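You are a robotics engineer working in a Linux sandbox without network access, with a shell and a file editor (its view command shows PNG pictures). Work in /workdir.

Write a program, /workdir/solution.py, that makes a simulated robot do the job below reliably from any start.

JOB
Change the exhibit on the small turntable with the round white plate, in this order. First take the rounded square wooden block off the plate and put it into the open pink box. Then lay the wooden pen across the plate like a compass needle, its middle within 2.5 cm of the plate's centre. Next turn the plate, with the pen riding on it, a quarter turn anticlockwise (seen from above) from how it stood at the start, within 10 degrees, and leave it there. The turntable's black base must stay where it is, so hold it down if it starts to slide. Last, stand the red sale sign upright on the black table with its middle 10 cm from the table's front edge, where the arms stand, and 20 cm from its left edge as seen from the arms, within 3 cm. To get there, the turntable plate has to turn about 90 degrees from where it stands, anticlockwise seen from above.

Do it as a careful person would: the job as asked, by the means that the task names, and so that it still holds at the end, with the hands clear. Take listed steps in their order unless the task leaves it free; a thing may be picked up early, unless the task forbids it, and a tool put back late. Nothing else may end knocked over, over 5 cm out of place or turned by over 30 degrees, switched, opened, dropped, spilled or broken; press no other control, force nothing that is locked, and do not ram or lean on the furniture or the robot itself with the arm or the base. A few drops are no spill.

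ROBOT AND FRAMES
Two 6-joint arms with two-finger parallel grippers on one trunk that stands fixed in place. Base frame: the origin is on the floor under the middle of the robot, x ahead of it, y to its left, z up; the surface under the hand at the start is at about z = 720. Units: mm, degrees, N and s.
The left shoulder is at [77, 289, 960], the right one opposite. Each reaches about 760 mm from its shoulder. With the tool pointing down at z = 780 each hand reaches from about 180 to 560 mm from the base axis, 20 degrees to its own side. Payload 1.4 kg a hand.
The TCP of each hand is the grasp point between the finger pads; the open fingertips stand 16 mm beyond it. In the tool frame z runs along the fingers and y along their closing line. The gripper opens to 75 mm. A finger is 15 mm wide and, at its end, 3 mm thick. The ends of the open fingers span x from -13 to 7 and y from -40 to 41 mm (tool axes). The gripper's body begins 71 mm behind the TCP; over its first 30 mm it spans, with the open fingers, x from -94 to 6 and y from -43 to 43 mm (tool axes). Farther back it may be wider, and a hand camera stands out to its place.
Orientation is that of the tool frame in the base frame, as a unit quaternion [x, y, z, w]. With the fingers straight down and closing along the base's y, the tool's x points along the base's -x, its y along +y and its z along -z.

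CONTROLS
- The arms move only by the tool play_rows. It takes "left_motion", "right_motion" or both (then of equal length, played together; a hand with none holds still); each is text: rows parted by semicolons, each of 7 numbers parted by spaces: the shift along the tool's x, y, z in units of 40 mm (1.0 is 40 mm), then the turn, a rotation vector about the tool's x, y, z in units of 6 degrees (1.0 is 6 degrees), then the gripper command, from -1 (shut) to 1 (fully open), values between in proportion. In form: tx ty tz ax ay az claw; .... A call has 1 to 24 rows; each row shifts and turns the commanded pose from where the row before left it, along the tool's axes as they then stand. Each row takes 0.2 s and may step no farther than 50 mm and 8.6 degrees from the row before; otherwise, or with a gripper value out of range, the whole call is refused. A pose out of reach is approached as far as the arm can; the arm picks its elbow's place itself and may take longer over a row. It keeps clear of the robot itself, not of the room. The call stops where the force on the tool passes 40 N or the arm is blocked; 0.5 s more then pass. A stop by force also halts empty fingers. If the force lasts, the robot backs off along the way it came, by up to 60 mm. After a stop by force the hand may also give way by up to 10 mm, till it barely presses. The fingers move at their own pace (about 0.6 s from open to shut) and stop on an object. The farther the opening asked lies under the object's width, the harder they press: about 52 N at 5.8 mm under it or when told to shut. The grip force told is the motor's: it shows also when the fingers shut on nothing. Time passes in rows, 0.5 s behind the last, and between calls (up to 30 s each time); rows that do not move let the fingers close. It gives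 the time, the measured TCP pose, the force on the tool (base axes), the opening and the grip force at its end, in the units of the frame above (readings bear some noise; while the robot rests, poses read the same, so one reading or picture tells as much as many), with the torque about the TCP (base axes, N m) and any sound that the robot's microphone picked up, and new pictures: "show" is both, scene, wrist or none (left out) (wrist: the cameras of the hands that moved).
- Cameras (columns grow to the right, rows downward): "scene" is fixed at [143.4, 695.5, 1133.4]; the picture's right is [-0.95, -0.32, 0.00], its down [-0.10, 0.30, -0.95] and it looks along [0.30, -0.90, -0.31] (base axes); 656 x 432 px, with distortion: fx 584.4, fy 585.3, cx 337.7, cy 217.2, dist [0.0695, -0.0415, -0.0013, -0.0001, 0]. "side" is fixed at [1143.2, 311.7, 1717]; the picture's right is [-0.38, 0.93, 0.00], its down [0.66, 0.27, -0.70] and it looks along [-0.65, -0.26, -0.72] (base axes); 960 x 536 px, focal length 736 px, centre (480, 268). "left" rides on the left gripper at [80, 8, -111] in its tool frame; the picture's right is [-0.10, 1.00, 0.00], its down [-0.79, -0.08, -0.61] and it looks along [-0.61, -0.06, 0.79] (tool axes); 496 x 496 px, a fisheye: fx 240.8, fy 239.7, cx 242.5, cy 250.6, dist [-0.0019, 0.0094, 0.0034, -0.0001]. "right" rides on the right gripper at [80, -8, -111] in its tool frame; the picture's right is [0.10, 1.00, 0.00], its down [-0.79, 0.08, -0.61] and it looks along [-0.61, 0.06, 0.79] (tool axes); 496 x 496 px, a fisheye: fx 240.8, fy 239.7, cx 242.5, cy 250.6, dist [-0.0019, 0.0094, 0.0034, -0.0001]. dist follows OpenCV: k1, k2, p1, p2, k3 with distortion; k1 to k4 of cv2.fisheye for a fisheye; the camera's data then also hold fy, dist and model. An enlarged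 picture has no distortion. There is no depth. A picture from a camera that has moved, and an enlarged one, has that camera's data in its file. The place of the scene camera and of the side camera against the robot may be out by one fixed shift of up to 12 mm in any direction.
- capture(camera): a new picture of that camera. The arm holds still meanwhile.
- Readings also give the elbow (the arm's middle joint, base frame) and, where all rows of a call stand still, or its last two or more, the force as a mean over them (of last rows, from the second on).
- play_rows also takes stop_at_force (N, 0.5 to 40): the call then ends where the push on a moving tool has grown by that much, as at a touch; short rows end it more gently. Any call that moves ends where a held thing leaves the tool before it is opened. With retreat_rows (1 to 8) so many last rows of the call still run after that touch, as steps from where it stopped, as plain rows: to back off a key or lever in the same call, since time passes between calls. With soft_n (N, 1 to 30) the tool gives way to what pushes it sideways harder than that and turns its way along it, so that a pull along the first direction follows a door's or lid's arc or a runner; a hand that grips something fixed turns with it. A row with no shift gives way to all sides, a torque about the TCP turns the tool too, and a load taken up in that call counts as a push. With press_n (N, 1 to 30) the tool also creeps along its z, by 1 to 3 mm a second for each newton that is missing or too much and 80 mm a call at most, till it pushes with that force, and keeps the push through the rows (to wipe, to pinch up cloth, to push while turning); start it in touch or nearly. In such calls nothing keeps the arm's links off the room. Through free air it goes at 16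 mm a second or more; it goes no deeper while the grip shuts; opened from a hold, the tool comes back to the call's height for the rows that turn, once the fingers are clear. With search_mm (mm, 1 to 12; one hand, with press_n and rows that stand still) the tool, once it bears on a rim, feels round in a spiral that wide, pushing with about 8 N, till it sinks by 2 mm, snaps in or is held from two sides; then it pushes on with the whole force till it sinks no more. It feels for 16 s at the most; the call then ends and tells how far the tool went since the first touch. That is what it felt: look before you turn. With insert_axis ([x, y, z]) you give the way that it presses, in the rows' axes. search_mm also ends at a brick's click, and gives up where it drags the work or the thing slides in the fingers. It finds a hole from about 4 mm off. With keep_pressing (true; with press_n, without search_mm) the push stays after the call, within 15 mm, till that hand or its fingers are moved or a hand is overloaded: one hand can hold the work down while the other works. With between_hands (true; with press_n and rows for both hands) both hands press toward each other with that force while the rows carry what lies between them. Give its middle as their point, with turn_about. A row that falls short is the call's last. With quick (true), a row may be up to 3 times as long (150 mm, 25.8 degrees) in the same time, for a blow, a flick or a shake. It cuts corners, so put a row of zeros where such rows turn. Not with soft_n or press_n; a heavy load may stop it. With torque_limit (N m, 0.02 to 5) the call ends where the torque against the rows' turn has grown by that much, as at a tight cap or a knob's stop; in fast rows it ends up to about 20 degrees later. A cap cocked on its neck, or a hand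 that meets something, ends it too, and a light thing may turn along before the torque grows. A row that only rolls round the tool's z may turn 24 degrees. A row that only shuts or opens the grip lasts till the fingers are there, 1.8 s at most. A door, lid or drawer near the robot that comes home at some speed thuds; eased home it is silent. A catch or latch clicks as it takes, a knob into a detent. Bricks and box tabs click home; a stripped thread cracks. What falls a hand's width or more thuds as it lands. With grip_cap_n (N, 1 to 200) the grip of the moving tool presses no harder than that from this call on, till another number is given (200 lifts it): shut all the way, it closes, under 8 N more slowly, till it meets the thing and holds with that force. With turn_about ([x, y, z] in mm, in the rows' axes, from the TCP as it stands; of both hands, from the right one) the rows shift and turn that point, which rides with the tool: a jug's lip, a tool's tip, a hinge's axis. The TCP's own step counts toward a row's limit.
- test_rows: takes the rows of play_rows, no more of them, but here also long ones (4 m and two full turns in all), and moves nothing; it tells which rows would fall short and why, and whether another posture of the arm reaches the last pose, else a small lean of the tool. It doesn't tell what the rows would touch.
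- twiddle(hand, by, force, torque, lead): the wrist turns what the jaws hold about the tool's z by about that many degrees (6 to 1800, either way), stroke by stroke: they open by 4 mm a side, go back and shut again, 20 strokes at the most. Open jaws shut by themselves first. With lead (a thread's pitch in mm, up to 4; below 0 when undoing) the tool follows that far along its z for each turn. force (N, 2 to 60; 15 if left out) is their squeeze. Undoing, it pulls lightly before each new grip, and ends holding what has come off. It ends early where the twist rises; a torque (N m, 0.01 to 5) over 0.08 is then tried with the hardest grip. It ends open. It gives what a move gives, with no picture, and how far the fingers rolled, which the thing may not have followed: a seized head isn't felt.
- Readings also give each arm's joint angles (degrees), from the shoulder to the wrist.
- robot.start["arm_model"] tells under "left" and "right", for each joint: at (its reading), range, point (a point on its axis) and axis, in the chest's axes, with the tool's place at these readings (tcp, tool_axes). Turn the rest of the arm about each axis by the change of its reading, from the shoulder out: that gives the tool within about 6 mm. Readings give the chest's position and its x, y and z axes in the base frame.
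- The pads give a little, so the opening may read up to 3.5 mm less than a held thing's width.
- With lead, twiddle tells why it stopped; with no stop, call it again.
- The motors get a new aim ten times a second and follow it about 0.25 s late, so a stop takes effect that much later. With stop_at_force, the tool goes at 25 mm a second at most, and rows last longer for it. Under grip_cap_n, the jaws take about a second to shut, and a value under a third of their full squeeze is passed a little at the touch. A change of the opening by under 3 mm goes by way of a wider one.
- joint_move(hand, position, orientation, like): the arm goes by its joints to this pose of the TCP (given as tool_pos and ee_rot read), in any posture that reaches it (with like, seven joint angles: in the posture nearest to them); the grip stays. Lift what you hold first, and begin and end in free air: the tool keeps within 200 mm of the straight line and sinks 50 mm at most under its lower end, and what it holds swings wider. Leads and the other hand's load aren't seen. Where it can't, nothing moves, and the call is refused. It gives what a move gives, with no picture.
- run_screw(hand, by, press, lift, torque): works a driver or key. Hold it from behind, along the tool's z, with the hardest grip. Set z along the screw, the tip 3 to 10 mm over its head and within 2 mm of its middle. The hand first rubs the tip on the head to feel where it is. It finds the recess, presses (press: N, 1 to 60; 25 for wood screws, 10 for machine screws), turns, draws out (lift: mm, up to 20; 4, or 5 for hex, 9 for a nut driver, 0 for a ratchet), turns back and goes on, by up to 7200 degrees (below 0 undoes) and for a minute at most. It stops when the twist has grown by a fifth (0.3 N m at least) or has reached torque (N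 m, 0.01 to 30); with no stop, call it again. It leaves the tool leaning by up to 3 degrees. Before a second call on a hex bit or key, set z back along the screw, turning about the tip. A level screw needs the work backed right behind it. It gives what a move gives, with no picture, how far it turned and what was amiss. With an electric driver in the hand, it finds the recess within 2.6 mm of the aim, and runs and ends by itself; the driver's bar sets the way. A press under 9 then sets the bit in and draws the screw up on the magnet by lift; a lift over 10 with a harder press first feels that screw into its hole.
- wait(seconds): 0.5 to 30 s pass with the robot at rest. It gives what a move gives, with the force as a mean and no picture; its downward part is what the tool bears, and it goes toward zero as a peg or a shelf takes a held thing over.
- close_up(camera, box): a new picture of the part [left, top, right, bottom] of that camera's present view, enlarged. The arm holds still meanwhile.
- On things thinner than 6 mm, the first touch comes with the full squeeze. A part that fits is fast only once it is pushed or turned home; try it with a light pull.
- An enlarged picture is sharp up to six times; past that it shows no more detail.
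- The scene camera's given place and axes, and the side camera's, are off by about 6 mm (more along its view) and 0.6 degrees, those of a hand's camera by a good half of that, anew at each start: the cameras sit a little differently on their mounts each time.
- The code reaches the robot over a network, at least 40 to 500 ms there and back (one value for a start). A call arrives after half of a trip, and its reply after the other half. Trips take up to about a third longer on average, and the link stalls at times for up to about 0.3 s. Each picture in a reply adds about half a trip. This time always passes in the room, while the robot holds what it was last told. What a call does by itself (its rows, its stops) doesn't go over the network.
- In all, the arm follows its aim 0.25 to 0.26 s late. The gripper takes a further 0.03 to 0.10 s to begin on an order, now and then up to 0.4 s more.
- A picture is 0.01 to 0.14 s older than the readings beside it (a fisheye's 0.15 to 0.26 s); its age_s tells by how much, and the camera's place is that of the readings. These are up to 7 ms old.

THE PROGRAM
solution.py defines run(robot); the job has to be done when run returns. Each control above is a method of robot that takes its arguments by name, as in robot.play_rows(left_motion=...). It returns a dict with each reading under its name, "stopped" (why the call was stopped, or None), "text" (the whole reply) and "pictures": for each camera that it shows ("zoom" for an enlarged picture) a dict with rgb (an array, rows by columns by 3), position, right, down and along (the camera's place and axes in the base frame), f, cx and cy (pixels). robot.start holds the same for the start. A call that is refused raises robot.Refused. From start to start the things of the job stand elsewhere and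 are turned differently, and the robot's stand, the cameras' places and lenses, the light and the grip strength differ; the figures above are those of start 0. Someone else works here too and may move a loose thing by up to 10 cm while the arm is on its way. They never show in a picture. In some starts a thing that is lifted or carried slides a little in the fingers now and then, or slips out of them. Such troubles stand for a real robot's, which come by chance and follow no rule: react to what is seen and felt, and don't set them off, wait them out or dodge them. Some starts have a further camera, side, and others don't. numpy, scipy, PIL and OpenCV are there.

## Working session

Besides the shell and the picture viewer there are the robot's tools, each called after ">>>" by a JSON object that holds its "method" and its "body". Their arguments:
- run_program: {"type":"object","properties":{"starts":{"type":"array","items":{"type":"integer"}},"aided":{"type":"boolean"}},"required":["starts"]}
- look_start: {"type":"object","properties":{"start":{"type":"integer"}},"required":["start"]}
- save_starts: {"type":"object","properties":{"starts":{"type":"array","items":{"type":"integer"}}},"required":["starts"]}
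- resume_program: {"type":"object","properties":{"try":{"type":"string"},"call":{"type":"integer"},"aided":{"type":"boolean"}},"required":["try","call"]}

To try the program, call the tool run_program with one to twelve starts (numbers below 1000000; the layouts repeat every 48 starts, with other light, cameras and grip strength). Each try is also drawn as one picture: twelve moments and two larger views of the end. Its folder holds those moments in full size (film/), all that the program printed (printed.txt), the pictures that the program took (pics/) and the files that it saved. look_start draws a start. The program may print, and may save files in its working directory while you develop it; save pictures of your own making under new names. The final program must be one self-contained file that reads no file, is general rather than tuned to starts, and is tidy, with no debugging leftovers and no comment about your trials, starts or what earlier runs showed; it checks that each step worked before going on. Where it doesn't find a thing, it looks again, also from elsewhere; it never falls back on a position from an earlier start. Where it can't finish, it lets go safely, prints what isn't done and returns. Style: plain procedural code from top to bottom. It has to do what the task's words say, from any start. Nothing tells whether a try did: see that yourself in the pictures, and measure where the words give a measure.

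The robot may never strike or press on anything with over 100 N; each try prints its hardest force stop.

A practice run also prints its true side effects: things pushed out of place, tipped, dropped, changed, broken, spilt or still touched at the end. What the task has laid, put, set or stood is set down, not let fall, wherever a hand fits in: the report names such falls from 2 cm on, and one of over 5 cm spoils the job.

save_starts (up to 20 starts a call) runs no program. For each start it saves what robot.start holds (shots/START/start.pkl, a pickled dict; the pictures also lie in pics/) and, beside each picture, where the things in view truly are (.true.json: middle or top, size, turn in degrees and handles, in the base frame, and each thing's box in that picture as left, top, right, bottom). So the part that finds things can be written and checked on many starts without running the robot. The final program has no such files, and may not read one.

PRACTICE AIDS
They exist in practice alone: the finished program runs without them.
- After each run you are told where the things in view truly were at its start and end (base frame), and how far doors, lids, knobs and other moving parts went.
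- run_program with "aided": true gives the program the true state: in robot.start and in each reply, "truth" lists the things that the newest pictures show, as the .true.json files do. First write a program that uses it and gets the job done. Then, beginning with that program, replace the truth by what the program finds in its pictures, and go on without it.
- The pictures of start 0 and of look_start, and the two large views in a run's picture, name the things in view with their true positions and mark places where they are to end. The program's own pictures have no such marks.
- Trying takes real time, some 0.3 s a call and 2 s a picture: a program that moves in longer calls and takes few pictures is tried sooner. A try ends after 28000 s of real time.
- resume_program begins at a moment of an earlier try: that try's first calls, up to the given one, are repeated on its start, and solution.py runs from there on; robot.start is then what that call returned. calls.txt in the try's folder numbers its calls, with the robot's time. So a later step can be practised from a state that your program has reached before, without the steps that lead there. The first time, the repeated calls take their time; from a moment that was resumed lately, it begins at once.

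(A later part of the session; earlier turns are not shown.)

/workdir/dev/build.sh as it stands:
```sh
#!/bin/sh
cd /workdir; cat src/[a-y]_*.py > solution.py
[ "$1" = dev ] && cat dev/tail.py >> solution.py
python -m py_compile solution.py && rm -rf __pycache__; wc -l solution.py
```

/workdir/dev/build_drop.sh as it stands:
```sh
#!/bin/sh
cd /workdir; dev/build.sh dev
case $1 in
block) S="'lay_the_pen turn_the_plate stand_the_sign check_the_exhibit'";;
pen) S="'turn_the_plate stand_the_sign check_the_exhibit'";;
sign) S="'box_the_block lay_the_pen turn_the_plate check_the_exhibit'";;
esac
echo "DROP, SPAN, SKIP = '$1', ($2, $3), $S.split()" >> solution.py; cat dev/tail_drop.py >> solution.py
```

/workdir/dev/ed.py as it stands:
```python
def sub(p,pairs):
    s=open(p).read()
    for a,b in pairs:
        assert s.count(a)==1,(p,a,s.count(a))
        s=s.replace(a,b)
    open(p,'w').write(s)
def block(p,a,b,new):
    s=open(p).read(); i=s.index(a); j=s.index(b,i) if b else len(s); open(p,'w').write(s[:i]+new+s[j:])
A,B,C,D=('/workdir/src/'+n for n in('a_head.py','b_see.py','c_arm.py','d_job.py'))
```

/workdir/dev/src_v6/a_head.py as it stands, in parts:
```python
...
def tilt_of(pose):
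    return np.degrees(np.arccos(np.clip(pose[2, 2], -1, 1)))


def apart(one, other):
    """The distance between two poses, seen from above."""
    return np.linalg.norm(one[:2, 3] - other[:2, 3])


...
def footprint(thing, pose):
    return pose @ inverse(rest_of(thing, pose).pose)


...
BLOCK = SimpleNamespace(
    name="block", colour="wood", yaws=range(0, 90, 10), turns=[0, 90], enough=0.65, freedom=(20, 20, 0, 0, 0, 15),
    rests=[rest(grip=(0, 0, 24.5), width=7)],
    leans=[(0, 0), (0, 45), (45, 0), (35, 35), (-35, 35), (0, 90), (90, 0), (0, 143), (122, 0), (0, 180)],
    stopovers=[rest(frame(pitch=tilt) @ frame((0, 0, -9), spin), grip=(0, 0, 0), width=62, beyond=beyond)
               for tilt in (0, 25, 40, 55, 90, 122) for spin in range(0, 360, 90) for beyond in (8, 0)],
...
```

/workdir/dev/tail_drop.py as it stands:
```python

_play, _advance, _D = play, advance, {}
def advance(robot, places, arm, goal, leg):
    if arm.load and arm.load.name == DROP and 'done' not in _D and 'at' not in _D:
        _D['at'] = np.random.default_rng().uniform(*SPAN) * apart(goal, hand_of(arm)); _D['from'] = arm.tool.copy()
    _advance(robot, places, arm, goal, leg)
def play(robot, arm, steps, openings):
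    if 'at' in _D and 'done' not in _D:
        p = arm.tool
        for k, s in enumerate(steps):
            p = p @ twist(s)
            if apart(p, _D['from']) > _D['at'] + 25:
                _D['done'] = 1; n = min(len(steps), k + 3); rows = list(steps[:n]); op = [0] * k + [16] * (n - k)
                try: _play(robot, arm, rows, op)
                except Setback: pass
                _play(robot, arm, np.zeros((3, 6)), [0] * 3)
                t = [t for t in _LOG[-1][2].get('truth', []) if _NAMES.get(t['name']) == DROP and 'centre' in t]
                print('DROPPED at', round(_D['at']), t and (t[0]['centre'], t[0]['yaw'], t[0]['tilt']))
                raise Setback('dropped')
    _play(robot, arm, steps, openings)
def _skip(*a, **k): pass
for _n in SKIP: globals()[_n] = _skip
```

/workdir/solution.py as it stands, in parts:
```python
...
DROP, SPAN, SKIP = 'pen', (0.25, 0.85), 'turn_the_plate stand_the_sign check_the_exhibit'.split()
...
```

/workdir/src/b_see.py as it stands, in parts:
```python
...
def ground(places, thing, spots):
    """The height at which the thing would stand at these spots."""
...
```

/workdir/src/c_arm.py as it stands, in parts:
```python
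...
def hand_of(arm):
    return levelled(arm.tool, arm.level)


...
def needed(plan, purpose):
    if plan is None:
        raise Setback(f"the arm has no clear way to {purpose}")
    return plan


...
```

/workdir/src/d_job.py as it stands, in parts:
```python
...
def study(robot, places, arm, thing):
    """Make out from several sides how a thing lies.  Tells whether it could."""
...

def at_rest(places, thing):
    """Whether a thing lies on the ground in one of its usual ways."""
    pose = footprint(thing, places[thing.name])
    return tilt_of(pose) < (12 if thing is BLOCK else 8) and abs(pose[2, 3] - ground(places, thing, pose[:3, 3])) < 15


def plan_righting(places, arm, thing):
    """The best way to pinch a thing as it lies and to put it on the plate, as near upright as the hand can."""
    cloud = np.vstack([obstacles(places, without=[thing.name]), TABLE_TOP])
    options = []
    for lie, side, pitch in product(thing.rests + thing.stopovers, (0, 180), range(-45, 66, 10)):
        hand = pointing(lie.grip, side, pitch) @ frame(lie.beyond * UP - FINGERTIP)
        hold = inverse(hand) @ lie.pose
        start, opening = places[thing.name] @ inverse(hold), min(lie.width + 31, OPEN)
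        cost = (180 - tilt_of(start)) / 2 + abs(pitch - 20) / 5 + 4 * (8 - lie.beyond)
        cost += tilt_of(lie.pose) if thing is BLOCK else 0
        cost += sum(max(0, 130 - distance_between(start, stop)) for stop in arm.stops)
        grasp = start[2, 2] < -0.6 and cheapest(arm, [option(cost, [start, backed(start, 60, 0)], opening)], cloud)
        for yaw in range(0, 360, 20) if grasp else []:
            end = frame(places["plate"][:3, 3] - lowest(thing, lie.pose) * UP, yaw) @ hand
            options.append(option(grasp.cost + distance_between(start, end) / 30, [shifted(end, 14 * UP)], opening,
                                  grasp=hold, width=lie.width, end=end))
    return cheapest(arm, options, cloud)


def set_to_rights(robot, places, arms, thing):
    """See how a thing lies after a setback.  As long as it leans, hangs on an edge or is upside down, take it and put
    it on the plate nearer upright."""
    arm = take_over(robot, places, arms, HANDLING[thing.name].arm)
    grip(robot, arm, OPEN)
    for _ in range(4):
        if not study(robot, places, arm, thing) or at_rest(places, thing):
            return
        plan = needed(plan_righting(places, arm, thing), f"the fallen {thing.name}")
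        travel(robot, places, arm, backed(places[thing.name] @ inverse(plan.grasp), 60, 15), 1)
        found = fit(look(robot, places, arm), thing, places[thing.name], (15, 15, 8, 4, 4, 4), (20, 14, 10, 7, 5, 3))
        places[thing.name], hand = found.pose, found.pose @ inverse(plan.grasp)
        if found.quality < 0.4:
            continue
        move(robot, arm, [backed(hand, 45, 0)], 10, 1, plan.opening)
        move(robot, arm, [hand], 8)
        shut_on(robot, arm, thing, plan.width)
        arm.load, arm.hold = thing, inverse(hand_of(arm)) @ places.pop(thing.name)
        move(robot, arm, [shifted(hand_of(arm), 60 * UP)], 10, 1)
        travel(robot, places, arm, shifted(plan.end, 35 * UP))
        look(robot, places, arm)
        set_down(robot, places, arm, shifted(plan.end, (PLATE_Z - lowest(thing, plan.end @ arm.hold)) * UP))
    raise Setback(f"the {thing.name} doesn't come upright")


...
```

>>> {"method": "run_program", "body": {"starts": [166,167,168,169,170,171,172,173,174,175,176,177], "aided": true}}

```text
start 166: the program ran to its end; ended at 165 s after 95 calls; force stops 0; side effects: none; picture: runs/029_start166/film.png
truly, at the start (base frame, mm): wooden soap bar middle [430.0, -110.0, 782.0], turned -90.0 degrees; gift box top [293.0, -330.0, 724.0], turned -59.0 degrees; wooden pen middle [403.0, 183.0, 741.0], turned 0.0 degrees; show turntable top top [430.0, -100.0, 762.0], turned -90.0 degrees; turntable plate middle [430.0, -100.0, 758.0], turned to 0.0 degrees (shut 0.0, open 360.0); sale sign middle [642.0, -142.0, 805.0], turned -90.0 degrees; display table front strip top [355.0, -350.0, 720.0], turned -90.0 degrees; show turntable middle [411.0, -100.0, 736.0], turned -90.0 degrees; turntable key middle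 [318.0, -100.0, 745.0], slid to -0.0 (shut 0.0, open 3.0); gift box middle [293.0, -330.0, 746.0], turned -59.0 degrees; near case latch middle [683.0, -374.0, 888.0], turned to 176.0 degrees (shut 0.0, open 176.0)
truly, at the end (base frame, mm): wooden soap bar middle [294.0, -327.0, 743.0], turned 112.0 degrees; gift box top [293.0, -330.0, 724.0], turned -59.0 degrees; wooden pen middle [427.0, -99.0, 771.0], turned -50.0 degrees; show turntable top top [430.0, -100.0, 762.0], turned -83.0 degrees; turntable plate middle [430.0, -100.0, 758.0], turned to 7.3 degrees (shut 0.0, open 360.0); sale sign middle [642.0, -142.0, 805.0], turned -90.0 degrees; display table front strip top [355.0, -350.0, 720.0], turned -90.0 degrees; show turntable middle [411.0, -100.0, 736.0], turned -90.0 degrees; gift box middle [293.0, -330.0, 746.0], turned -59.0 degrees; turntable key middle [318.0, -100.0, 745.0], slid to -0.0 (shut 0.0, open 3.0); near case latch middle [683.0, -374.0, 888.0], turned to 176.0 degrees (shut 0.0, open 176.0)
truly, parts that move: turntable plate turns from 0 (shut) to 360 (open) degrees: 0 at the start, -3.7 to 7.3 on the way, 7.3 at the end; turntable key slides from 0 (shut) to 3 (open) mm: -0 at the start, -0 to -0 on the way, -0 at the end; near case latch turns from 0 (shut) to 176 (open) degrees: 176 at the start, 176 to 176 on the way, 176 at the end
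DROPPED at 212 ([426.0, -68.0, 771.0], -42.0, 103)
setback: dropped
study q0.95 [421. -67. 769.] y-40 t102 TRUE ([426.0, -68.0, 771.0], -42.0, 103)
done
calls 95 pictures 25 cpu 32

start 167: the program ran to its end; ended at 216 s after 105 calls; force stops 0; side effects: none; picture: runs/029_start167/film.png
truly, at the start (base frame, mm): wooden soap bar middle [480.0, -60.0, 782.0], turned -90.0 degrees; gift box top [421.0, -379.0, 724.0], turned 34.0 degrees; wooden pen middle [491.0, 106.0, 741.0], turned 0.0 degrees; show turntable top top [480.0, -50.0, 762.0], turned -90.0 degrees; turntable plate middle [480.0, -50.0, 758.0], turned to 0.0 degrees (shut 0.0, open 360.0); sale sign middle [643.0, 128.0, 805.0], turned -90.0 degrees; display table front strip top [405.0, -300.0, 720.0], turned -90.0 degrees; show turntable middle [461.0, -50.0, 736.0], turned -90.0 degrees; turntable key middle [368.0, -50.0, 745.0], slid to -0.0 (shut 0.0, open 3.0); gift box middle [421.0, -379.0, 746.0], turned 34.0 degrees; near case latch middle [733.0, -324.0, 888.0], turned to 176.0 degrees (shut 0.0, open 176.0)
truly, at the end (base frame, mm): wooden soap bar middle [418.0, -381.0, 743.0], turned 173.0 degrees; gift box top [421.0, -379.0, 724.0], turned 34.0 degrees; wooden pen middle [481.0, -46.0, 770.0], turned -35.0 degrees; show turntable top top [480.0, -50.0, 762.0], turned -90.0 degrees; turntable plate middle [480.0, -50.0, 758.0], turned to -0.3 degrees (shut 0.0, open 360.0); sale sign middle [643.0, 128.0, 805.0], turned -90.0 degrees; display table front strip top [405.0, -300.0, 720.0], turned -90.0 degrees; show turntable middle [461.0, -50.0, 736.0], turned -90.0 degrees; gift box middle [421.0, -379.0, 746.0], turned 34.0 degrees;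 turntable key middle [368.0, -50.0, 745.0], slid to -0.0 (shut 0.0, open 3.0); near case latch middle [733.0, -324.0, 888.0], turned to 176.0 degrees (shut 0.0, open 176.0)
truly, parts that move: turntable plate turns from 0 (shut) to 360 (open) degrees: 0 at the start, -0.7 to 0 on the way, -0.3 at the end; turntable key slides from 0 (shut) to 3 (open) mm: -0 at the start, -0 to -0 on the way, -0 at the end; near case latch turns from 0 (shut) to 176 (open) degrees: 176 at the start, 176 to 176 on the way, 176 at the end; near stay arm turns from -4 (shut) to 175 (open) degrees: -0 at the start, -0 to -0 on the way, -0 at the end
DROPPED at 72 ([519.0, 81.0, 728.0], -19.0, 103)
setback: dropped
study q0.70 [523.  85. 728.] y-17 t82 TRUE ([519.0, 81.0, 728.0], -19.0, 103)
setback: the arm has no clear way to the fallen pen
study q0.91 [515.  74. 732.] y-17 t103 TRUE ([519.0, 81.0, 728.0], -19.0, 103)
done
calls 105 pictures 30 cpu 42

start 168: the program ran to its end; ended at 154 s after 92 calls; force stops 0; side effects: none; picture: runs/029_start168/film.png
truly, at the start (base frame, mm): wooden soap bar middle [480.0, -60.0, 782.0], turned -90.0 degrees; gift box top [469.0, -330.0, 724.0], turned -95.0 degrees; wooden pen middle [501.0, 107.0, 741.0], turned 0.0 degrees; show turntable top top [480.0, -50.0, 762.0], turned -90.0 degrees; turntable plate middle [480.0, -50.0, 758.0], turned to 0.0 degrees (shut 0.0, open 360.0); sale sign middle [714.0, 182.0, 805.0], turned -90.0 degrees; display table front strip top [405.0, -300.0, 720.0], turned -90.0 degrees; show turntable middle [461.0, -50.0, 736.0], turned -90.0 degrees; turntable key middle [368.0, -50.0, 745.0], slid to -0.0 (shut 0.0, open 3.0); gift box middle [469.0, -330.0, 746.0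], turned -95.0 degrees; near case latch middle [733.0, -324.0, 888.0], turned to 176.0 degrees (shut 0.0, open 176.0)
truly, at the end (base frame, mm): wooden soap bar middle [469.0, -332.0, 743.0], turned 177.0 degrees; gift box top [469.0, -330.0, 724.0], turned -95.0 degrees; wooden pen middle [480.0, -50.0, 783.0], turned -41.0 degrees; show turntable top top [480.0, -50.0, 762.0], turned -91.0 degrees; turntable plate middle [480.0, -50.0, 758.0], turned to -0.6 degrees (shut 0.0, open 360.0); sale sign middle [714.0, 182.0, 805.0], turned -90.0 degrees; display table front strip top [405.0, -300.0, 720.0], turned -90.0 degrees; show turntable middle [461.0, -50.0, 736.0], turned -90.0 degrees; gift box middle [469.0, -330.0, 746.0], turned -95.0 degrees; turntable key middle [368.0, -50.0, 745.0], slid to -0.0 (shut 0.0, open 3.0); near case latch middle [733.0, -324.0, 888.0], turned to 176.0 degrees (shut 0.0, open 176.0)
truly, parts that move: turntable plate turns from 0 (shut) to 360 (open) degrees: 0 at the start, -0.7 to 0 on the way, -0.6 at the end; turntable key slides from 0 (shut) to 3 (open) mm: -0 at the start, -0 to -0 on the way, -0 at the end; near case latch turns from 0 (shut) to 176 (open) degrees: 176 at the start, 176 to 176 on the way, 176 at the end; near stay arm turns from -4 (shut) to 175 (open) degrees: -0 at the start, -0 to -0 on the way, -0 at the end
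DROPPED at 56 ([571.0, 122.0, 741.0], -17.0, 0)
setback: dropped
study q1.10 [573. 124. 740.] y-16 t1 TRUE ([571.0, 122.0, 741.0], -17.0, 0)
done
calls 92 pictures 25 cpu 26

start 169: the program ran to its end; ended at 187 s after 95 calls; force stops 0; side effects: none; picture: runs/029_start169/film.png
truly, at the start (base frame, mm): wooden soap bar middle [480.0, -110.0, 782.0], turned -90.0 degrees; gift box top [422.0, -349.0, 724.0], turned 12.0 degrees; wooden pen middle [428.0, 61.0, 741.0], turned 0.0 degrees; show turntable top top [480.0, -100.0, 762.0], turned -90.0 degrees; turntable plate middle [480.0, -100.0, 758.0], turned to 0.0 degrees (shut 0.0, open 360.0); sale sign middle [646.0, 127.0, 805.0], turned -90.0 degrees; display table front strip top [405.0, -350.0, 720.0], turned -90.0 degrees; show turntable middle [461.0, -100.0, 736.0], turned -90.0 degrees; turntable key middle [368.0, -100.0, 745.0], slid to -0.0 (shut 0.0, open 3.0); gift box middle [422.0, -349.0, 746.0], turned 12.0 degrees; near case latch middle [733.0, -374.0, 888.0], turned to 176.0 degrees (shut 0.0, open 176.0)
truly, at the end (base frame, mm): wooden soap bar middle [419.0, -349.0, 743.0], turned 175.0 degrees; gift box top [422.0, -349.0, 724.0], turned 12.0 degrees; wooden pen middle [477.0, -101.0, 771.0], turned -55.0 degrees; show turntable top top [480.0, -100.0, 762.0], turned -92.0 degrees; turntable plate middle [480.0, -100.0, 758.0], turned to -1.5 degrees (shut 0.0, open 360.0); sale sign middle [646.0, 127.0, 805.0], turned -90.0 degrees; display table front strip top [405.0, -350.0, 720.0], turned -90.0 degrees; show turntable middle [461.0, -100.0, 736.0], turned -90.0 degrees; gift box middle [422.0, -349.0, 746.0], turned 12.0 degrees;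 turntable key middle [368.0, -100.0, 745.0], slid to -0.0 (shut 0.0, open 3.0); near case latch middle [733.0, -374.0, 888.0], turned to 176.0 degrees (shut 0.0, open 176.0)
truly, parts that move: turntable plate turns from 0 (shut) to 360 (open) degrees: 0 at the start, -1.5 to 1.5 on the way, -1.5 at the end; turntable key slides from 0 (shut) to 3 (open) mm: -0 at the start, -0 to -0 on the way, -0 at the end; near case latch turns from 0 (shut) to 176 (open) degrees: 176 at the start, 176 to 176 on the way, 176 at the end; near stay arm turns from -4 (shut) to 175 (open) degrees: -0 at the start, -0 to -0 on the way, -0 at the end
DROPPED at 111 ([484.0, -72.0, 771.0], -37.0, 103)
setback: dropped
study q0.96 [486. -67. 768.] y-36 t104 TRUE ([484.0, -72.0, 771.0], -37.0, 103)
done
calls 95 pictures 25 cpu 29

start 170: the program ran to its end; ended at 192 s after 98 calls; force stops 0; side effects: none; picture: runs/029_start170/film.png
truly, at the start (base frame, mm): wooden soap bar middle [430.0, -110.0, 782.0], turned -90.0 degrees; gift box top [333.0, -340.0, 724.0], turned 159.0 degrees; wooden pen middle [316.0, 102.0, 741.0], turned 0.0 degrees; show turntable top top [430.0, -100.0, 762.0], turned -90.0 degrees; turntable plate middle [430.0, -100.0, 758.0], turned to 0.0 degrees (shut 0.0, open 360.0); sale sign middle [641.0, -66.0, 805.0], turned -90.0 degrees; display table front strip top [355.0, -350.0, 720.0], turned -90.0 degrees; show turntable middle [411.0, -100.0, 736.0], turned -90.0 degrees; gift box middle [333.0, -340.0, 746.0], turned 159.0 degrees; turntable key middle [318.0, -100.0, 745.0], slid to -0.0 (shut 0.0, open 3.0); near case latch middle [683.0, -374.0, 888.0], turned to 176.0 degrees (shut 0.0, open 176.0)
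truly, at the end (base frame, mm): wooden soap bar middle [330.0, -343.0, 743.0], turned 172.0 degrees; gift box top [333.0, -340.0, 724.0], turned 159.0 degrees; wooden pen middle [429.0, -99.0, 783.0], turned 131.0 degrees; show turntable top top [430.0, -100.0, 762.0], turned -90.0 degrees; turntable plate middle [430.0, -100.0, 758.0], turned to 0.0 degrees (shut 0.0, open 360.0); sale sign middle [641.0, -66.0, 805.0], turned -90.0 degrees; display table front strip top [355.0, -350.0, 720.0], turned -90.0 degrees; show turntable middle [411.0, -100.0, 736.0], turned -90.0 degrees; gift box middle [333.0, -340.0, 746.0], turned 159.0 degrees; turntable key middle [318.0, -100.0, 745.0], slid to -0.0 (shut 0.0, open 3.0); near case latch middle [683.0, -374.0, 888.0], turned to 176.0 degrees (shut 0.0, open 176.0)
truly, parts that move: turntable plate turns from 0 (shut) to 360 (open) degrees: 0 at the start, -0.4 to 0.1 on the way, 0 at the end; turntable key slides from 0 (shut) to 3 (open) mm: -0 at the start, -0 to -0 on the way, -0 at the end; near case latch turns from 0 (shut) to 176 (open) degrees: 176 at the start, 176 to 176 on the way, 176 at the end
DROPPED at 162 ([408.0, -58.0, 783.0], 108.0, 0)
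setback: dropped
study q1.08 [407. -58. 778.] y111 t1 TRUE ([408.0, -58.0, 783.0], 108.0, 0)
done
calls 98 pictures 26 cpu 29

start 171: the program ran to its end; ended at 171 s after 93 calls; force stops 0; side effects: none; picture: runs/029_start171/film.png
truly, at the start (base frame, mm): wooden soap bar middle [430.0, -110.0, 782.0], turned -90.0 degrees; gift box top [384.0, -413.0, 724.0], turned 11.0 degrees; wooden pen middle [335.0, 159.0, 741.0], turned 0.0 degrees; show turntable top top [430.0, -100.0, 762.0], turned -90.0 degrees; turntable plate middle [430.0, -100.0, 758.0], turned to 0.0 degrees (shut 0.0, open 360.0); sale sign middle [596.0, 77.0, 805.0], turned -90.0 degrees; display table front strip top [355.0, -350.0, 720.0], turned -90.0 degrees; show turntable middle [411.0, -100.0, 736.0], turned -90.0 degrees; turntable key middle [318.0, -100.0, 745.0], slid to -0.0 (shut 0.0, open 3.0); gift box middle [384.0, -413.0, 746.0], turned 11.0 degrees
truly, at the end (base frame, mm): wooden soap bar middle [382.0, -414.0, 743.0], turned 171.0 degrees; gift box top [385.0, -414.0, 724.0], turned 11.0 degrees; wooden pen middle [429.0, -100.0, 783.0], turned -45.0 degrees; show turntable top top [430.0, -100.0, 762.0], turned -90.0 degrees; turntable plate middle [430.0, -100.0, 758.0], turned to 0.2 degrees (shut 0.0, open 360.0); sale sign middle [596.0, 77.0, 805.0], turned -90.0 degrees; display table front strip top [355.0, -350.0, 720.0], turned -90.0 degrees; show turntable middle [411.0, -100.0, 736.0], turned -90.0 degrees; gift box middle [385.0, -414.0, 746.0], turned 11.0 degrees; turntable key middle [318.0, -100.0, 745.0], slid to -0.0 (shut 0.0, open 3.0); near case latch middle [683.0, -374.0, 888.0], turned to 176.0 degrees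 (shut 0.0, open 176.0)
truly, parts that move: turntable plate turns from 0 (shut) to 360 (open) degrees: 0 at the start, 0 to 0.2 on the way, 0.2 at the end; turntable key slides from 0 (shut) to 3 (open) mm: -0 at the start, -0 to -0 on the way, -0 at the end; near case latch turns from 0 (shut) to 176 (open) degrees: 176 at the start, 176 to 176 on the way, 176 at the end; near stay arm turns from -4 (shut) to 175 (open) degrees: -0 at the start, -0 to -0 on the way, -0 at the end
DROPPED at 126 ([404.0, 36.0, 741.0], -21.0, 0)
setback: dropped
study q1.09 [405.  39. 740.] y-23 t1 TRUE ([404.0, 36.0, 741.0], -21.0, 0)
done
calls 93 pictures 25 cpu 26

start 172: the program ran to its end; ended at 151 s after 88 calls; force stops 0; side effects: none; picture: runs/029_start172/film.png
truly, at the start (base frame, mm): wooden soap bar middle [430.0, -60.0, 782.0], turned -90.0 degrees; gift box top [377.0, -385.0, 724.0], turned -157.0 degrees; wooden pen middle [351.0, 219.0, 741.0], turned 0.0 degrees; show turntable top top [430.0, -50.0, 762.0], turned -90.0 degrees; turntable plate middle [430.0, -50.0, 758.0], turned to 0.0 degrees (shut 0.0, open 360.0); sale sign middle [677.0, 73.0, 805.0], turned -90.0 degrees; display table front strip top [355.0, -300.0, 720.0], turned -90.0 degrees; show turntable middle [411.0, -50.0, 736.0], turned -90.0 degrees; turntable key middle [318.0, -50.0, 745.0], slid to -0.0 (shut 0.0, open 3.0); gift box middle [377.0, -385.0, 746.0], turned -157.0 degrees; near case latch middle [683.0, -324.0, 888.0], turned to 176.0 degrees (shut 0.0, open 176.0)
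truly, at the end (base frame, mm): wooden soap bar middle [376.0, -385.0, 743.0], turned 172.0 degrees; gift box top [377.0, -385.0, 724.0], turned -157.0 degrees; wooden pen middle [427.0, -47.0, 783.0], turned -49.0 degrees; show turntable top top [430.0, -50.0, 762.0], turned -90.0 degrees; turntable plate middle [430.0, -50.0, 758.0], turned to -0.2 degrees (shut 0.0, open 360.0); sale sign middle [677.0, 73.0, 805.0], turned -90.0 degrees; display table front strip top [355.0, -300.0, 720.0], turned -90.0 degrees; show turntable middle [411.0, -50.0, 736.0], turned -90.0 degrees; gift box middle [377.0, -385.0, 746.0], turned -157.0 degrees; turntable key middle [318.0, -50.0, 745.0], slid to -0.0 (shut 0.0, open 3.0); near case latch middle [683.0, -324.0, 888.0], turned to 176.0 degrees (shut 0.0, open 176.0); near stay arm middle [538.0, -694.0, 982.0], turned to -0.0 degrees (shut -4.0, open 175.0)
truly, parts that move: turntable plate turns from 0 (shut) to 360 (open) degrees: 0 at the start, -0.2 to 0.1 on the way, -0.2 at the end; turntable key slides from 0 (shut) to 3 (open) mm: -0 at the start, -0 to -0 on the way, -0 at the end; near case latch turns from 0 (shut) to 176 (open) degrees: 176 at the start, 176 to 176 on the way, 176 at the end; near stay arm turns from -4 (shut) to 175 (open) degrees: -0 at the start, -0 to -0 on the way, -0 at the end
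DROPPED at 87 ([451.0, 187.0, 741.0], -19.0, 0)
setback: dropped
study q1.11 [451. 180. 742.] y-20 t0 TRUE ([451.0, 187.0, 741.0], -19.0, 0)
done
calls 88 pictures 25 cpu 26

start 173: the program ran to its end; ended at 165 s after 91 calls; force stops 0; side effects: none; picture: runs/029_start173/film.png
truly, at the start (base frame, mm): wooden soap bar middle [430.0, -60.0, 782.0], turned -90.0 degrees; gift box top [289.0, -309.0, 724.0], turned 83.0 degrees; wooden pen middle [335.0, 176.0, 741.0], turned 0.0 degrees; show turntable top top [430.0, -50.0, 762.0], turned -90.0 degrees; turntable plate middle [430.0, -50.0, 758.0], turned to 0.0 degrees (shut 0.0, open 360.0); sale sign middle [541.0, 104.0, 805.0], turned -90.0 degrees; display table front strip top [355.0, -300.0, 720.0], turned -90.0 degrees; show turntable middle [411.0, -50.0, 736.0], turned -90.0 degrees; turntable key middle [318.0, -50.0, 745.0], slid to -0.0 (shut 0.0, open 3.0); gift box middle [289.0, -309.0, 746.0], turned 83.0 degrees
truly, at the end (base frame, mm): wooden soap bar middle [291.0, -308.0, 743.0], turned 103.0 degrees; gift box top [290.0, -309.0, 724.0], turned 83.0 degrees; wooden pen middle [430.0, -47.0, 770.0], turned -34.0 degrees; show turntable top top [430.0, -50.0, 762.0], turned -91.0 degrees; turntable plate middle [430.0, -50.0, 758.0], turned to -0.8 degrees (shut 0.0, open 360.0); sale sign middle [541.0, 104.0, 805.0], turned -90.0 degrees; display table front strip top [355.0, -300.0, 720.0], turned -90.0 degrees; show turntable middle [411.0, -50.0, 736.0], turned -90.0 degrees; gift box middle [290.0, -309.0, 746.0], turned 83.0 degrees; turntable key middle [318.0, -50.0, 745.0], slid to -0.0 (shut 0.0, open 3.0); near case latch middle [683.0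, -324.0, 888.0], turned to 176.0 degrees (shut 0.0, open 176.0); near stay arm middle [538.0, -694.0, 982.0], turned to -0.0 degrees (shut -4.0, open 175.0)
truly, parts that move: turntable plate turns from 0 (shut) to 360 (open) degrees: 0 at the start, -2.4 to 0.6 on the way, -0.8 at the end; turntable key slides from 0 (shut) to 3 (open) mm: -0 at the start, -0 to -0 on the way, -0 at the end; near case latch turns from 0 (shut) to 176 (open) degrees: 176 at the start, 176 to 176 on the way, 176 at the end; near stay arm turns from -4 (shut) to 175 (open) degrees: -0 at the start, -0 to -0 on the way, -0 at the end
DROPPED at 107 ([416.0, 117.0, 728.0], -8.0, 103)
setback: dropped
study q0.95 [421. 118. 728.] y-7 t102 TRUE ([416.0, 117.0, 728.0], -8.0, 103)
done
calls 91 pictures 25 cpu 32

start 174: the program ran to its end; ended at 160 s after 93 calls; force stops 0; side effects: none; picture: runs/029_start174/film.png
truly, at the start (base frame, mm): wooden soap bar middle [430.0, -110.0, 782.0], turned -90.0 degrees; gift box top [371.0, -366.0, 724.0], turned -60.0 degrees; wooden pen middle [371.0, 40.0, 741.0], turned 0.0 degrees; show turntable top top [430.0, -100.0, 762.0], turned -90.0 degrees; turntable plate middle [430.0, -100.0, 758.0], turned to 0.0 degrees (shut 0.0, open 360.0); sale sign middle [585.0, -17.0, 805.0], turned -90.0 degrees; display table front strip top [355.0, -350.0, 720.0], turned -90.0 degrees; show turntable middle [411.0, -100.0, 736.0], turned -90.0 degrees; turntable key middle [318.0, -100.0, 745.0], slid to -0.0 (shut 0.0, open 3.0); gift box middle [371.0, -366.0, 746.0], turned -60.0 degrees; near case latch middle [683.0, -374.0, 888.0], turned to 176.0 degrees (shut 0.0, open 176.0)
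truly, at the end (base frame, mm): wooden soap bar middle [367.0, -367.0, 743.0], turned 169.0 degrees; gift box top [371.0, -366.0, 724.0], turned -60.0 degrees; wooden pen middle [428.0, -99.0, 783.0], turned -49.0 degrees; show turntable top top [430.0, -100.0, 762.0], turned -96.0 degrees; turntable plate middle [430.0, -100.0, 758.0], turned to -5.9 degrees (shut 0.0, open 360.0); sale sign middle [585.0, -17.0, 805.0], turned -90.0 degrees; display table front strip top [355.0, -350.0, 720.0], turned -90.0 degrees; show turntable middle [411.0, -100.0, 736.0], turned -90.0 degrees; gift box middle [371.0, -366.0, 746.0], turned -60.0 degrees; turntable key middle [318.0, -100.0, 745.0], slid to -0.0 (shut 0.0, open 3.0); near case latch middle [683.0, -374.0, 888.0], turned to 176.0 degrees (shut 0.0, open 176.0)
truly, parts that move: turntable plate turns from 0 (shut) to 360 (open) degrees: 0 at the start, -5.9 to 0 on the way, -5.9 at the end; turntable key slides from 0 (shut) to 3 (open) mm: -0 at the start, -0 to -0 on the way, -0 at the end; near case latch turns from 0 (shut) to 176 (open) degrees: 176 at the start, 176 to 176 on the way, 176 at the end; near stay arm turns from -4 (shut) to 175 (open) degrees: -0 at the start, -0 to -0 on the way, -0 at the end
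DROPPED at 75 ([418.0, -41.0, 783.0], -32.0, 0)
setback: dropped
study q1.10 [422. -31. 781.] y-29 t1 TRUE ([418.0, -41.0, 783.0], -32.0, 0)
done
calls 93 pictures 25 cpu 25

start 175: the program ran to its end; ended at 157 s after 90 calls; force stops 0; side effects: none; picture: runs/029_start175/film.png
truly, at the start (base frame, mm): wooden soap bar middle [430.0, -60.0, 782.0], turned -90.0 degrees; gift box top [327.0, -398.0, 724.0], turned -111.0 degrees; wooden pen middle [463.0, 119.0, 741.0], turned 0.0 degrees; show turntable top top [430.0, -50.0, 762.0], turned -90.0 degrees; turntable plate middle [430.0, -50.0, 758.0], turned to 0.0 degrees (shut 0.0, open 360.0); sale sign middle [718.0, -37.0, 805.0], turned -90.0 degrees; display table front strip top [355.0, -300.0, 720.0], turned -90.0 degrees; show turntable middle [411.0, -50.0, 736.0], turned -90.0 degrees; turntable key middle [318.0, -50.0, 745.0], slid to -0.0 (shut 0.0, open 3.0); gift box middle [327.0, -398.0, 746.0], turned -111.0 degrees; near case latch middle [683.0, -324.0, 888.0], turned to 176.0 degrees (shut 0.0, open 176.0)
truly, at the end (base frame, mm): wooden soap bar middle [330.0, -400.0, 743.0], turned -149.0 degrees; gift box top [328.0, -398.0, 724.0], turned -111.0 degrees; wooden pen middle [428.0, -50.0, 783.0], turned -45.0 degrees; show turntable top top [430.0, -50.0, 762.0], turned -89.0 degrees; turntable plate middle [430.0, -50.0, 758.0], turned to 0.5 degrees (shut 0.0, open 360.0); sale sign middle [718.0, -37.0, 805.0], turned -90.0 degrees; display table front strip top [355.0, -300.0, 720.0], turned -90.0 degrees; show turntable middle [411.0, -50.0, 736.0], turned -90.0 degrees; gift box middle [328.0, -398.0, 746.0], turned -111.0 degrees;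 turntable key middle [318.0, -50.0, 745.0], slid to -0.0 (shut 0.0, open 3.0); near case latch middle [683.0, -324.0, 888.0], turned to 176.0 degrees (shut 0.0, open 176.0); near stay arm middle [538.0, -694.0, 982.0], turned to -0.0 degrees (shut -4.0, open 175.0)
truly, parts that move: turntable plate turns from 0 (shut) to 360 (open) degrees: 0 at the start, -0.4 to 0.6 on the way, 0.5 at the end; turntable key slides from 0 (shut) to 3 (open) mm: -0 at the start, -0 to -0 on the way, -0 at the end; near case latch turns from 0 (shut) to 176 (open) degrees: 176 at the start, 176 to 176 on the way, 176 at the end; near stay arm turns from -4 (shut) to 175 (open) degrees: -0 at the start, -0 to -0 on the way, -0 at the end
DROPPED at 124 ([452.0, -15.0, 783.0], -42.0, 0)
setback: dropped
study q1.09 [442. -26. 780.] y-42 t1 TRUE ([452.0, -15.0, 783.0], -42.0, 0)
done
calls 90 pictures 25 cpu 27

start 176: the program ran to its end; ended at 173 s after 90 calls; force stops 0; side effects: none; picture: runs/029_start176/film.png
truly, at the start (base frame, mm): wooden soap bar middle [430.0, -10.0, 782.0], turned -90.0 degrees; gift box top [394.0, -272.0, 724.0], turned -80.0 degrees; wooden pen middle [446.0, 240.0, 741.0], turned 0.0 degrees; show turntable top top [430.0, 0.0, 762.0], turned -90.0 degrees; turntable plate middle [430.0, 0.0, 758.0], turned to 0.0 degrees (shut 0.0, open 360.0); sale sign middle [646.0, 147.0, 805.0], turned -90.0 degrees; display table front strip top [355.0, -250.0, 720.0], turned -90.0 degrees; show turntable middle [411.0, 0.0, 736.0], turned -90.0 degrees; turntable key middle [318.0, 0.0, 745.0], slid to -0.0 (shut 0.0, open 3.0); gift box middle [394.0, -272.0, 746.0], turned -80.0 degrees
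truly, at the end (base frame, mm): wooden soap bar middle [389.0, -274.0, 743.0], turned -177.0 degrees; gift box top [394.0, -272.0, 724.0], turned -80.0 degrees; wooden pen middle [428.0, -3.0, 771.0], turned -20.0 degrees; show turntable top top [430.0, 0.0, 762.0], turned -84.0 degrees; turntable plate middle [430.0, 0.0, 758.0], turned to 5.9 degrees (shut 0.0, open 360.0); sale sign middle [646.0, 147.0, 805.0], turned -90.0 degrees; display table front strip top [355.0, -250.0, 720.0], turned -90.0 degrees; show turntable middle [411.0, 0.0, 736.0], turned -90.0 degrees; gift box middle [394.0, -272.0, 746.0], turned -80.0 degrees; near case latch middle [683.0, -274.0, 888.0], turned to 176.0 degrees (shut 0.0, open 176.0); turntable key middle [318.0, 0.0, 745.0], slid to -0.0 (shut 0.0, open 3.0); near stay arm middle [538.0, -644.0, 982.0], turned to -0.0 degrees (shut -4.0, open 175.0); wooden perfume bottle middle [656.0, -604.0, 928.0], turned 92.0 degrees; large wooden spanner middle [737.0, -468.0, 931.0], turned 1.0 degrees
truly, parts that move: turntable plate turns from 0 (shut) to 360 (open) degrees: 0 at the start, -0.5 to 5.9 on the way, 5.9 at the end; turntable key slides from 0 (shut) to 3 (open) mm: -0 at the start, -0 to -0 on the way, -0 at the end; near case latch turns from 0 (shut) to 176 (open) degrees: 176 at the start, 176 to 176 on the way, 176 at the end; near stay arm turns from -4 (shut) to 175 (open) degrees: -0 at the start, -0 to -0 on the way, -0 at the end
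DROPPED at 183 ([432.0, 20.0, 771.0], -42.0, 103)
setback: dropped
study q0.70 [424.  22. 765.] y141 t104 TRUE ([432.0, 20.0, 771.0], -42.0, 103)
done
calls 90 pictures 25 cpu 30

start 177: the program ran to its end; ended at 173 s after 91 calls; force stops 0; side effects: none; picture: runs/029_start177/film.png
truly, at the start (base frame, mm): wooden soap bar middle [430.0, -60.0, 782.0], turned -90.0 degrees; gift box top [393.0, -312.0, 724.0], turned 43.0 degrees; wooden pen middle [313.0, 208.0, 741.0], turned 0.0 degrees; show turntable top top [430.0, -50.0, 762.0], turned -90.0 degrees; turntable plate middle [430.0, -50.0, 758.0], turned to 0.0 degrees (shut 0.0, open 360.0); sale sign middle [595.0, 18.0, 805.0], turned -90.0 degrees; display table front strip top [355.0, -300.0, 720.0], turned -90.0 degrees; show turntable middle [411.0, -50.0, 736.0], turned -90.0 degrees; turntable key middle [318.0, -50.0, 745.0], slid to -0.0 (shut 0.0, open 3.0); gift box middle [393.0, -312.0, 746.0], turned 43.0 degrees; near case latch middle [683.0, -324.0, 888.0], turned to 176.0 degrees (shut 0.0, open 176.0)
truly, at the end (base frame, mm): wooden soap bar middle [393.0, -311.0, 743.0], turned 178.0 degrees; gift box top [393.0, -312.0, 724.0], turned 43.0 degrees; wooden pen middle [430.0, -48.0, 783.0], turned -51.0 degrees; show turntable top top [430.0, -50.0, 762.0], turned -90.0 degrees; turntable plate middle [430.0, -50.0, 758.0], turned to 0.1 degrees (shut 0.0, open 360.0); sale sign middle [595.0, 18.0, 805.0], turned -90.0 degrees; display table front strip top [355.0, -300.0, 720.0], turned -90.0 degrees; show turntable middle [411.0, -50.0, 736.0], turned -90.0 degrees; gift box middle [393.0, -312.0, 746.0], turned 43.0 degrees; turntable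 key middle [318.0, -50.0, 745.0], slid to -0.0 (shut 0.0, open 3.0); near case latch middle [683.0, -324.0, 888.0], turned to 176.0 degrees (shut 0.0, open 176.0); near stay arm middle [538.0, -694.0, 982.0], turned to -0.0 degrees (shut -4.0, open 175.0)
truly, parts that move: turntable plate turns from 0 (shut) to 360 (open) degrees: 0 at the start, 0 to 0.5 on the way, 0.1 at the end; turntable key slides from 0 (shut) to 3 (open) mm: -0 at the start, -0 to -0 on the way, -0 at the end; near case latch turns from 0 (shut) to 176 (open) degrees: 176 at the start, 176 to 176 on the way, 176 at the end; near stay arm turns from -4 (shut) to 175 (open) degrees: -0 at the start, -0 to -0 on the way, -0 at the end
DROPPED at 91 ([335.0, 92.0, 741.0], -107.0, 0)
setback: dropped
study q1.11 [337.  91. 739.] y-105 t1 TRUE ([335.0, 92.0, 741.0], -107.0, 0)
done
calls 91 pictures 25 cpu 26
```

```bash
cd /workdir; cat > /tmp/e3.py <<'E'
exec(open('dev/ed.py').read())
block(D, 'def at_rest', 'def plan_righting', '''def at_rest(places, thing):
    """Whether a thing lies flat on the ground.  It doesn't matter how the pen has rolled."""
    pose = footprint(thing, places[thing.name])
    flat = tilt_of(pose) < 12 if thing is BLOCK else abs(pose[2, 0]) < 0.12
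    return flat and abs(pose[2, 3] - ground(places, thing, pose[:3, 3])) < 15


''')
sub(D, [('''        if not study(robot, places, arm, thing) or at_rest(places, thing):
            return
        plan = needed(plan_righting(places, arm, thing), f"the fallen {thing.name}")
''','''        tumbled = study(robot, places, arm, thing) and not at_rest(places, thing)
        plan = tumbled and plan_righting(places, arm, thing)
        if not plan:
            return
''')])
sub('/workdir/dev/tail_drop.py', [("_D['at'] = np.random.default_rng().uniform(*SPAN) * apart(goal, hand_of(arm));", "_u = np.random.default_rng().uniform(*SPAN); _D['at'] = _u * apart(goal, hand_of(arm)) if _u > 0 else max(apart(goal, hand_of(arm)) + _u, -20);")])
E
python /tmp/e3.py; for s in 166 167 168 169 170 171 172 173 174 175 176 177; do grep -B0 -A1 DROPPED runs/029_start$s/trace.txt | cut -c1-170; done; dev/build_drop.sh pen -150 -115
```

```text
## DROPPED at 212 ([426.0, -68.0, 771.0], -42.0, 103)
50-51 l lay_the_pen>transfer>carry>advance>advance>move 17 [428 -97 833] y-47 p25 err [-2.   0.1  3.3] 0.5 gap 0.0 F [-5  5  0]
## DROPPED at 72 ([519.0, 81.0, 728.0], -19.0, 103)
45-46 l lay_the_pen>transfer>carry>advance>advance>move 12 [489 -52 836] y-40 p25 err [ 1.4 17.2  2.1] 1.9 gap 0.0 F [-2  3  1]
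## DROPPED at 56 ([571.0, 122.0, 741.0], -17.0, 0)
46-47 l lay_the_pen>transfer>carry>advance>advance>move 16 [482 -50 832] y-39 p25 err [ 88.2 143.  -11.2] 16.4 gap 0.0 F [ 3  0 -1]
## DROPPED at 111 ([484.0, -72.0, 771.0], -37.0, 103)
47-48 l lay_the_pen>transfer>carry>advance>advance>move 17 [479 -98 831] y-44 p30 err [-0.6 -1.7  2.7] 0.7 gap 0.0 F [-6  6 -1]
## DROPPED at 162 ([408.0, -58.0, 783.0], 108.0, 0)
52-54 r lay_the_pen>transfer>carry>advance>advance>move 17 [428 -76 833] y135 p5 err [-9.5 12.6  0.4] 9.2 gap 0.0 F [4 3 0]
## DROPPED at 126 ([404.0, 36.0, 741.0], -21.0, 0)
47-48 l lay_the_pen>transfer>carry>advance>advance>move 20 [417 -98 835] y-48 p20 err [-0.4 96.1  0. ] 17.6 gap 0.0 F [-3  2  1]
## DROPPED at 87 ([451.0, 187.0, 741.0], -19.0, 0)
44-45 l lay_the_pen>transfer>carry>advance>advance>move 20 [424 -55 834] y-49 p20 err [ 59.2 212.  -11.6] 22.4 gap 0.0 F [-4  2  1]
## DROPPED at 107 ([416.0, 117.0, 728.0], -8.0, 103)
47-48 l lay_the_pen>transfer>carry>advance>advance>move 14 [433 -45 834] y-38 p15 err [-12.4  55.9  -1.5] 5.0 gap 0.0 F [-3  2 -1]
## DROPPED at 75 ([418.0, -41.0, 783.0], -32.0, 0)
47-48 l lay_the_pen>transfer>carry>advance>advance>move 11 [438 -88 835] y-45 p25 err [-11.7  23.8   1.9] 8.4 gap 0.0 F [0 1 2]
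## DROPPED at 124 ([452.0, -15.0, 783.0], -42.0, 0)
47-48 l lay_the_pen>transfer>carry>advance>advance>move 16 [418 -57 833] y-45 p25 err [ 0.3 -1.3  3.7] 0.7 gap 0.0 F [-2  5  0]
## DROPPED at 183 ([432.0, 20.0, 771.0], -42.0, 103)
45-46 l lay_the_pen>transfer>carry>advance>advance>move 16 [429   4 831] y-43 p24 err [2.1 0.3 1. ] 0.4 gap 0.0 F [-3  3  0]
## DROPPED at 91 ([335.0, 92.0, 741.0], -107.0, 0)
48-49 l lay_the_pen>transfer>carry>advance>advance>move 22 [433 -51 835] y-152 p0 err [-67.1  96.6  -5.3] 32.7 gap 0.0 F [-4  4  0]
1409 solution.py
```

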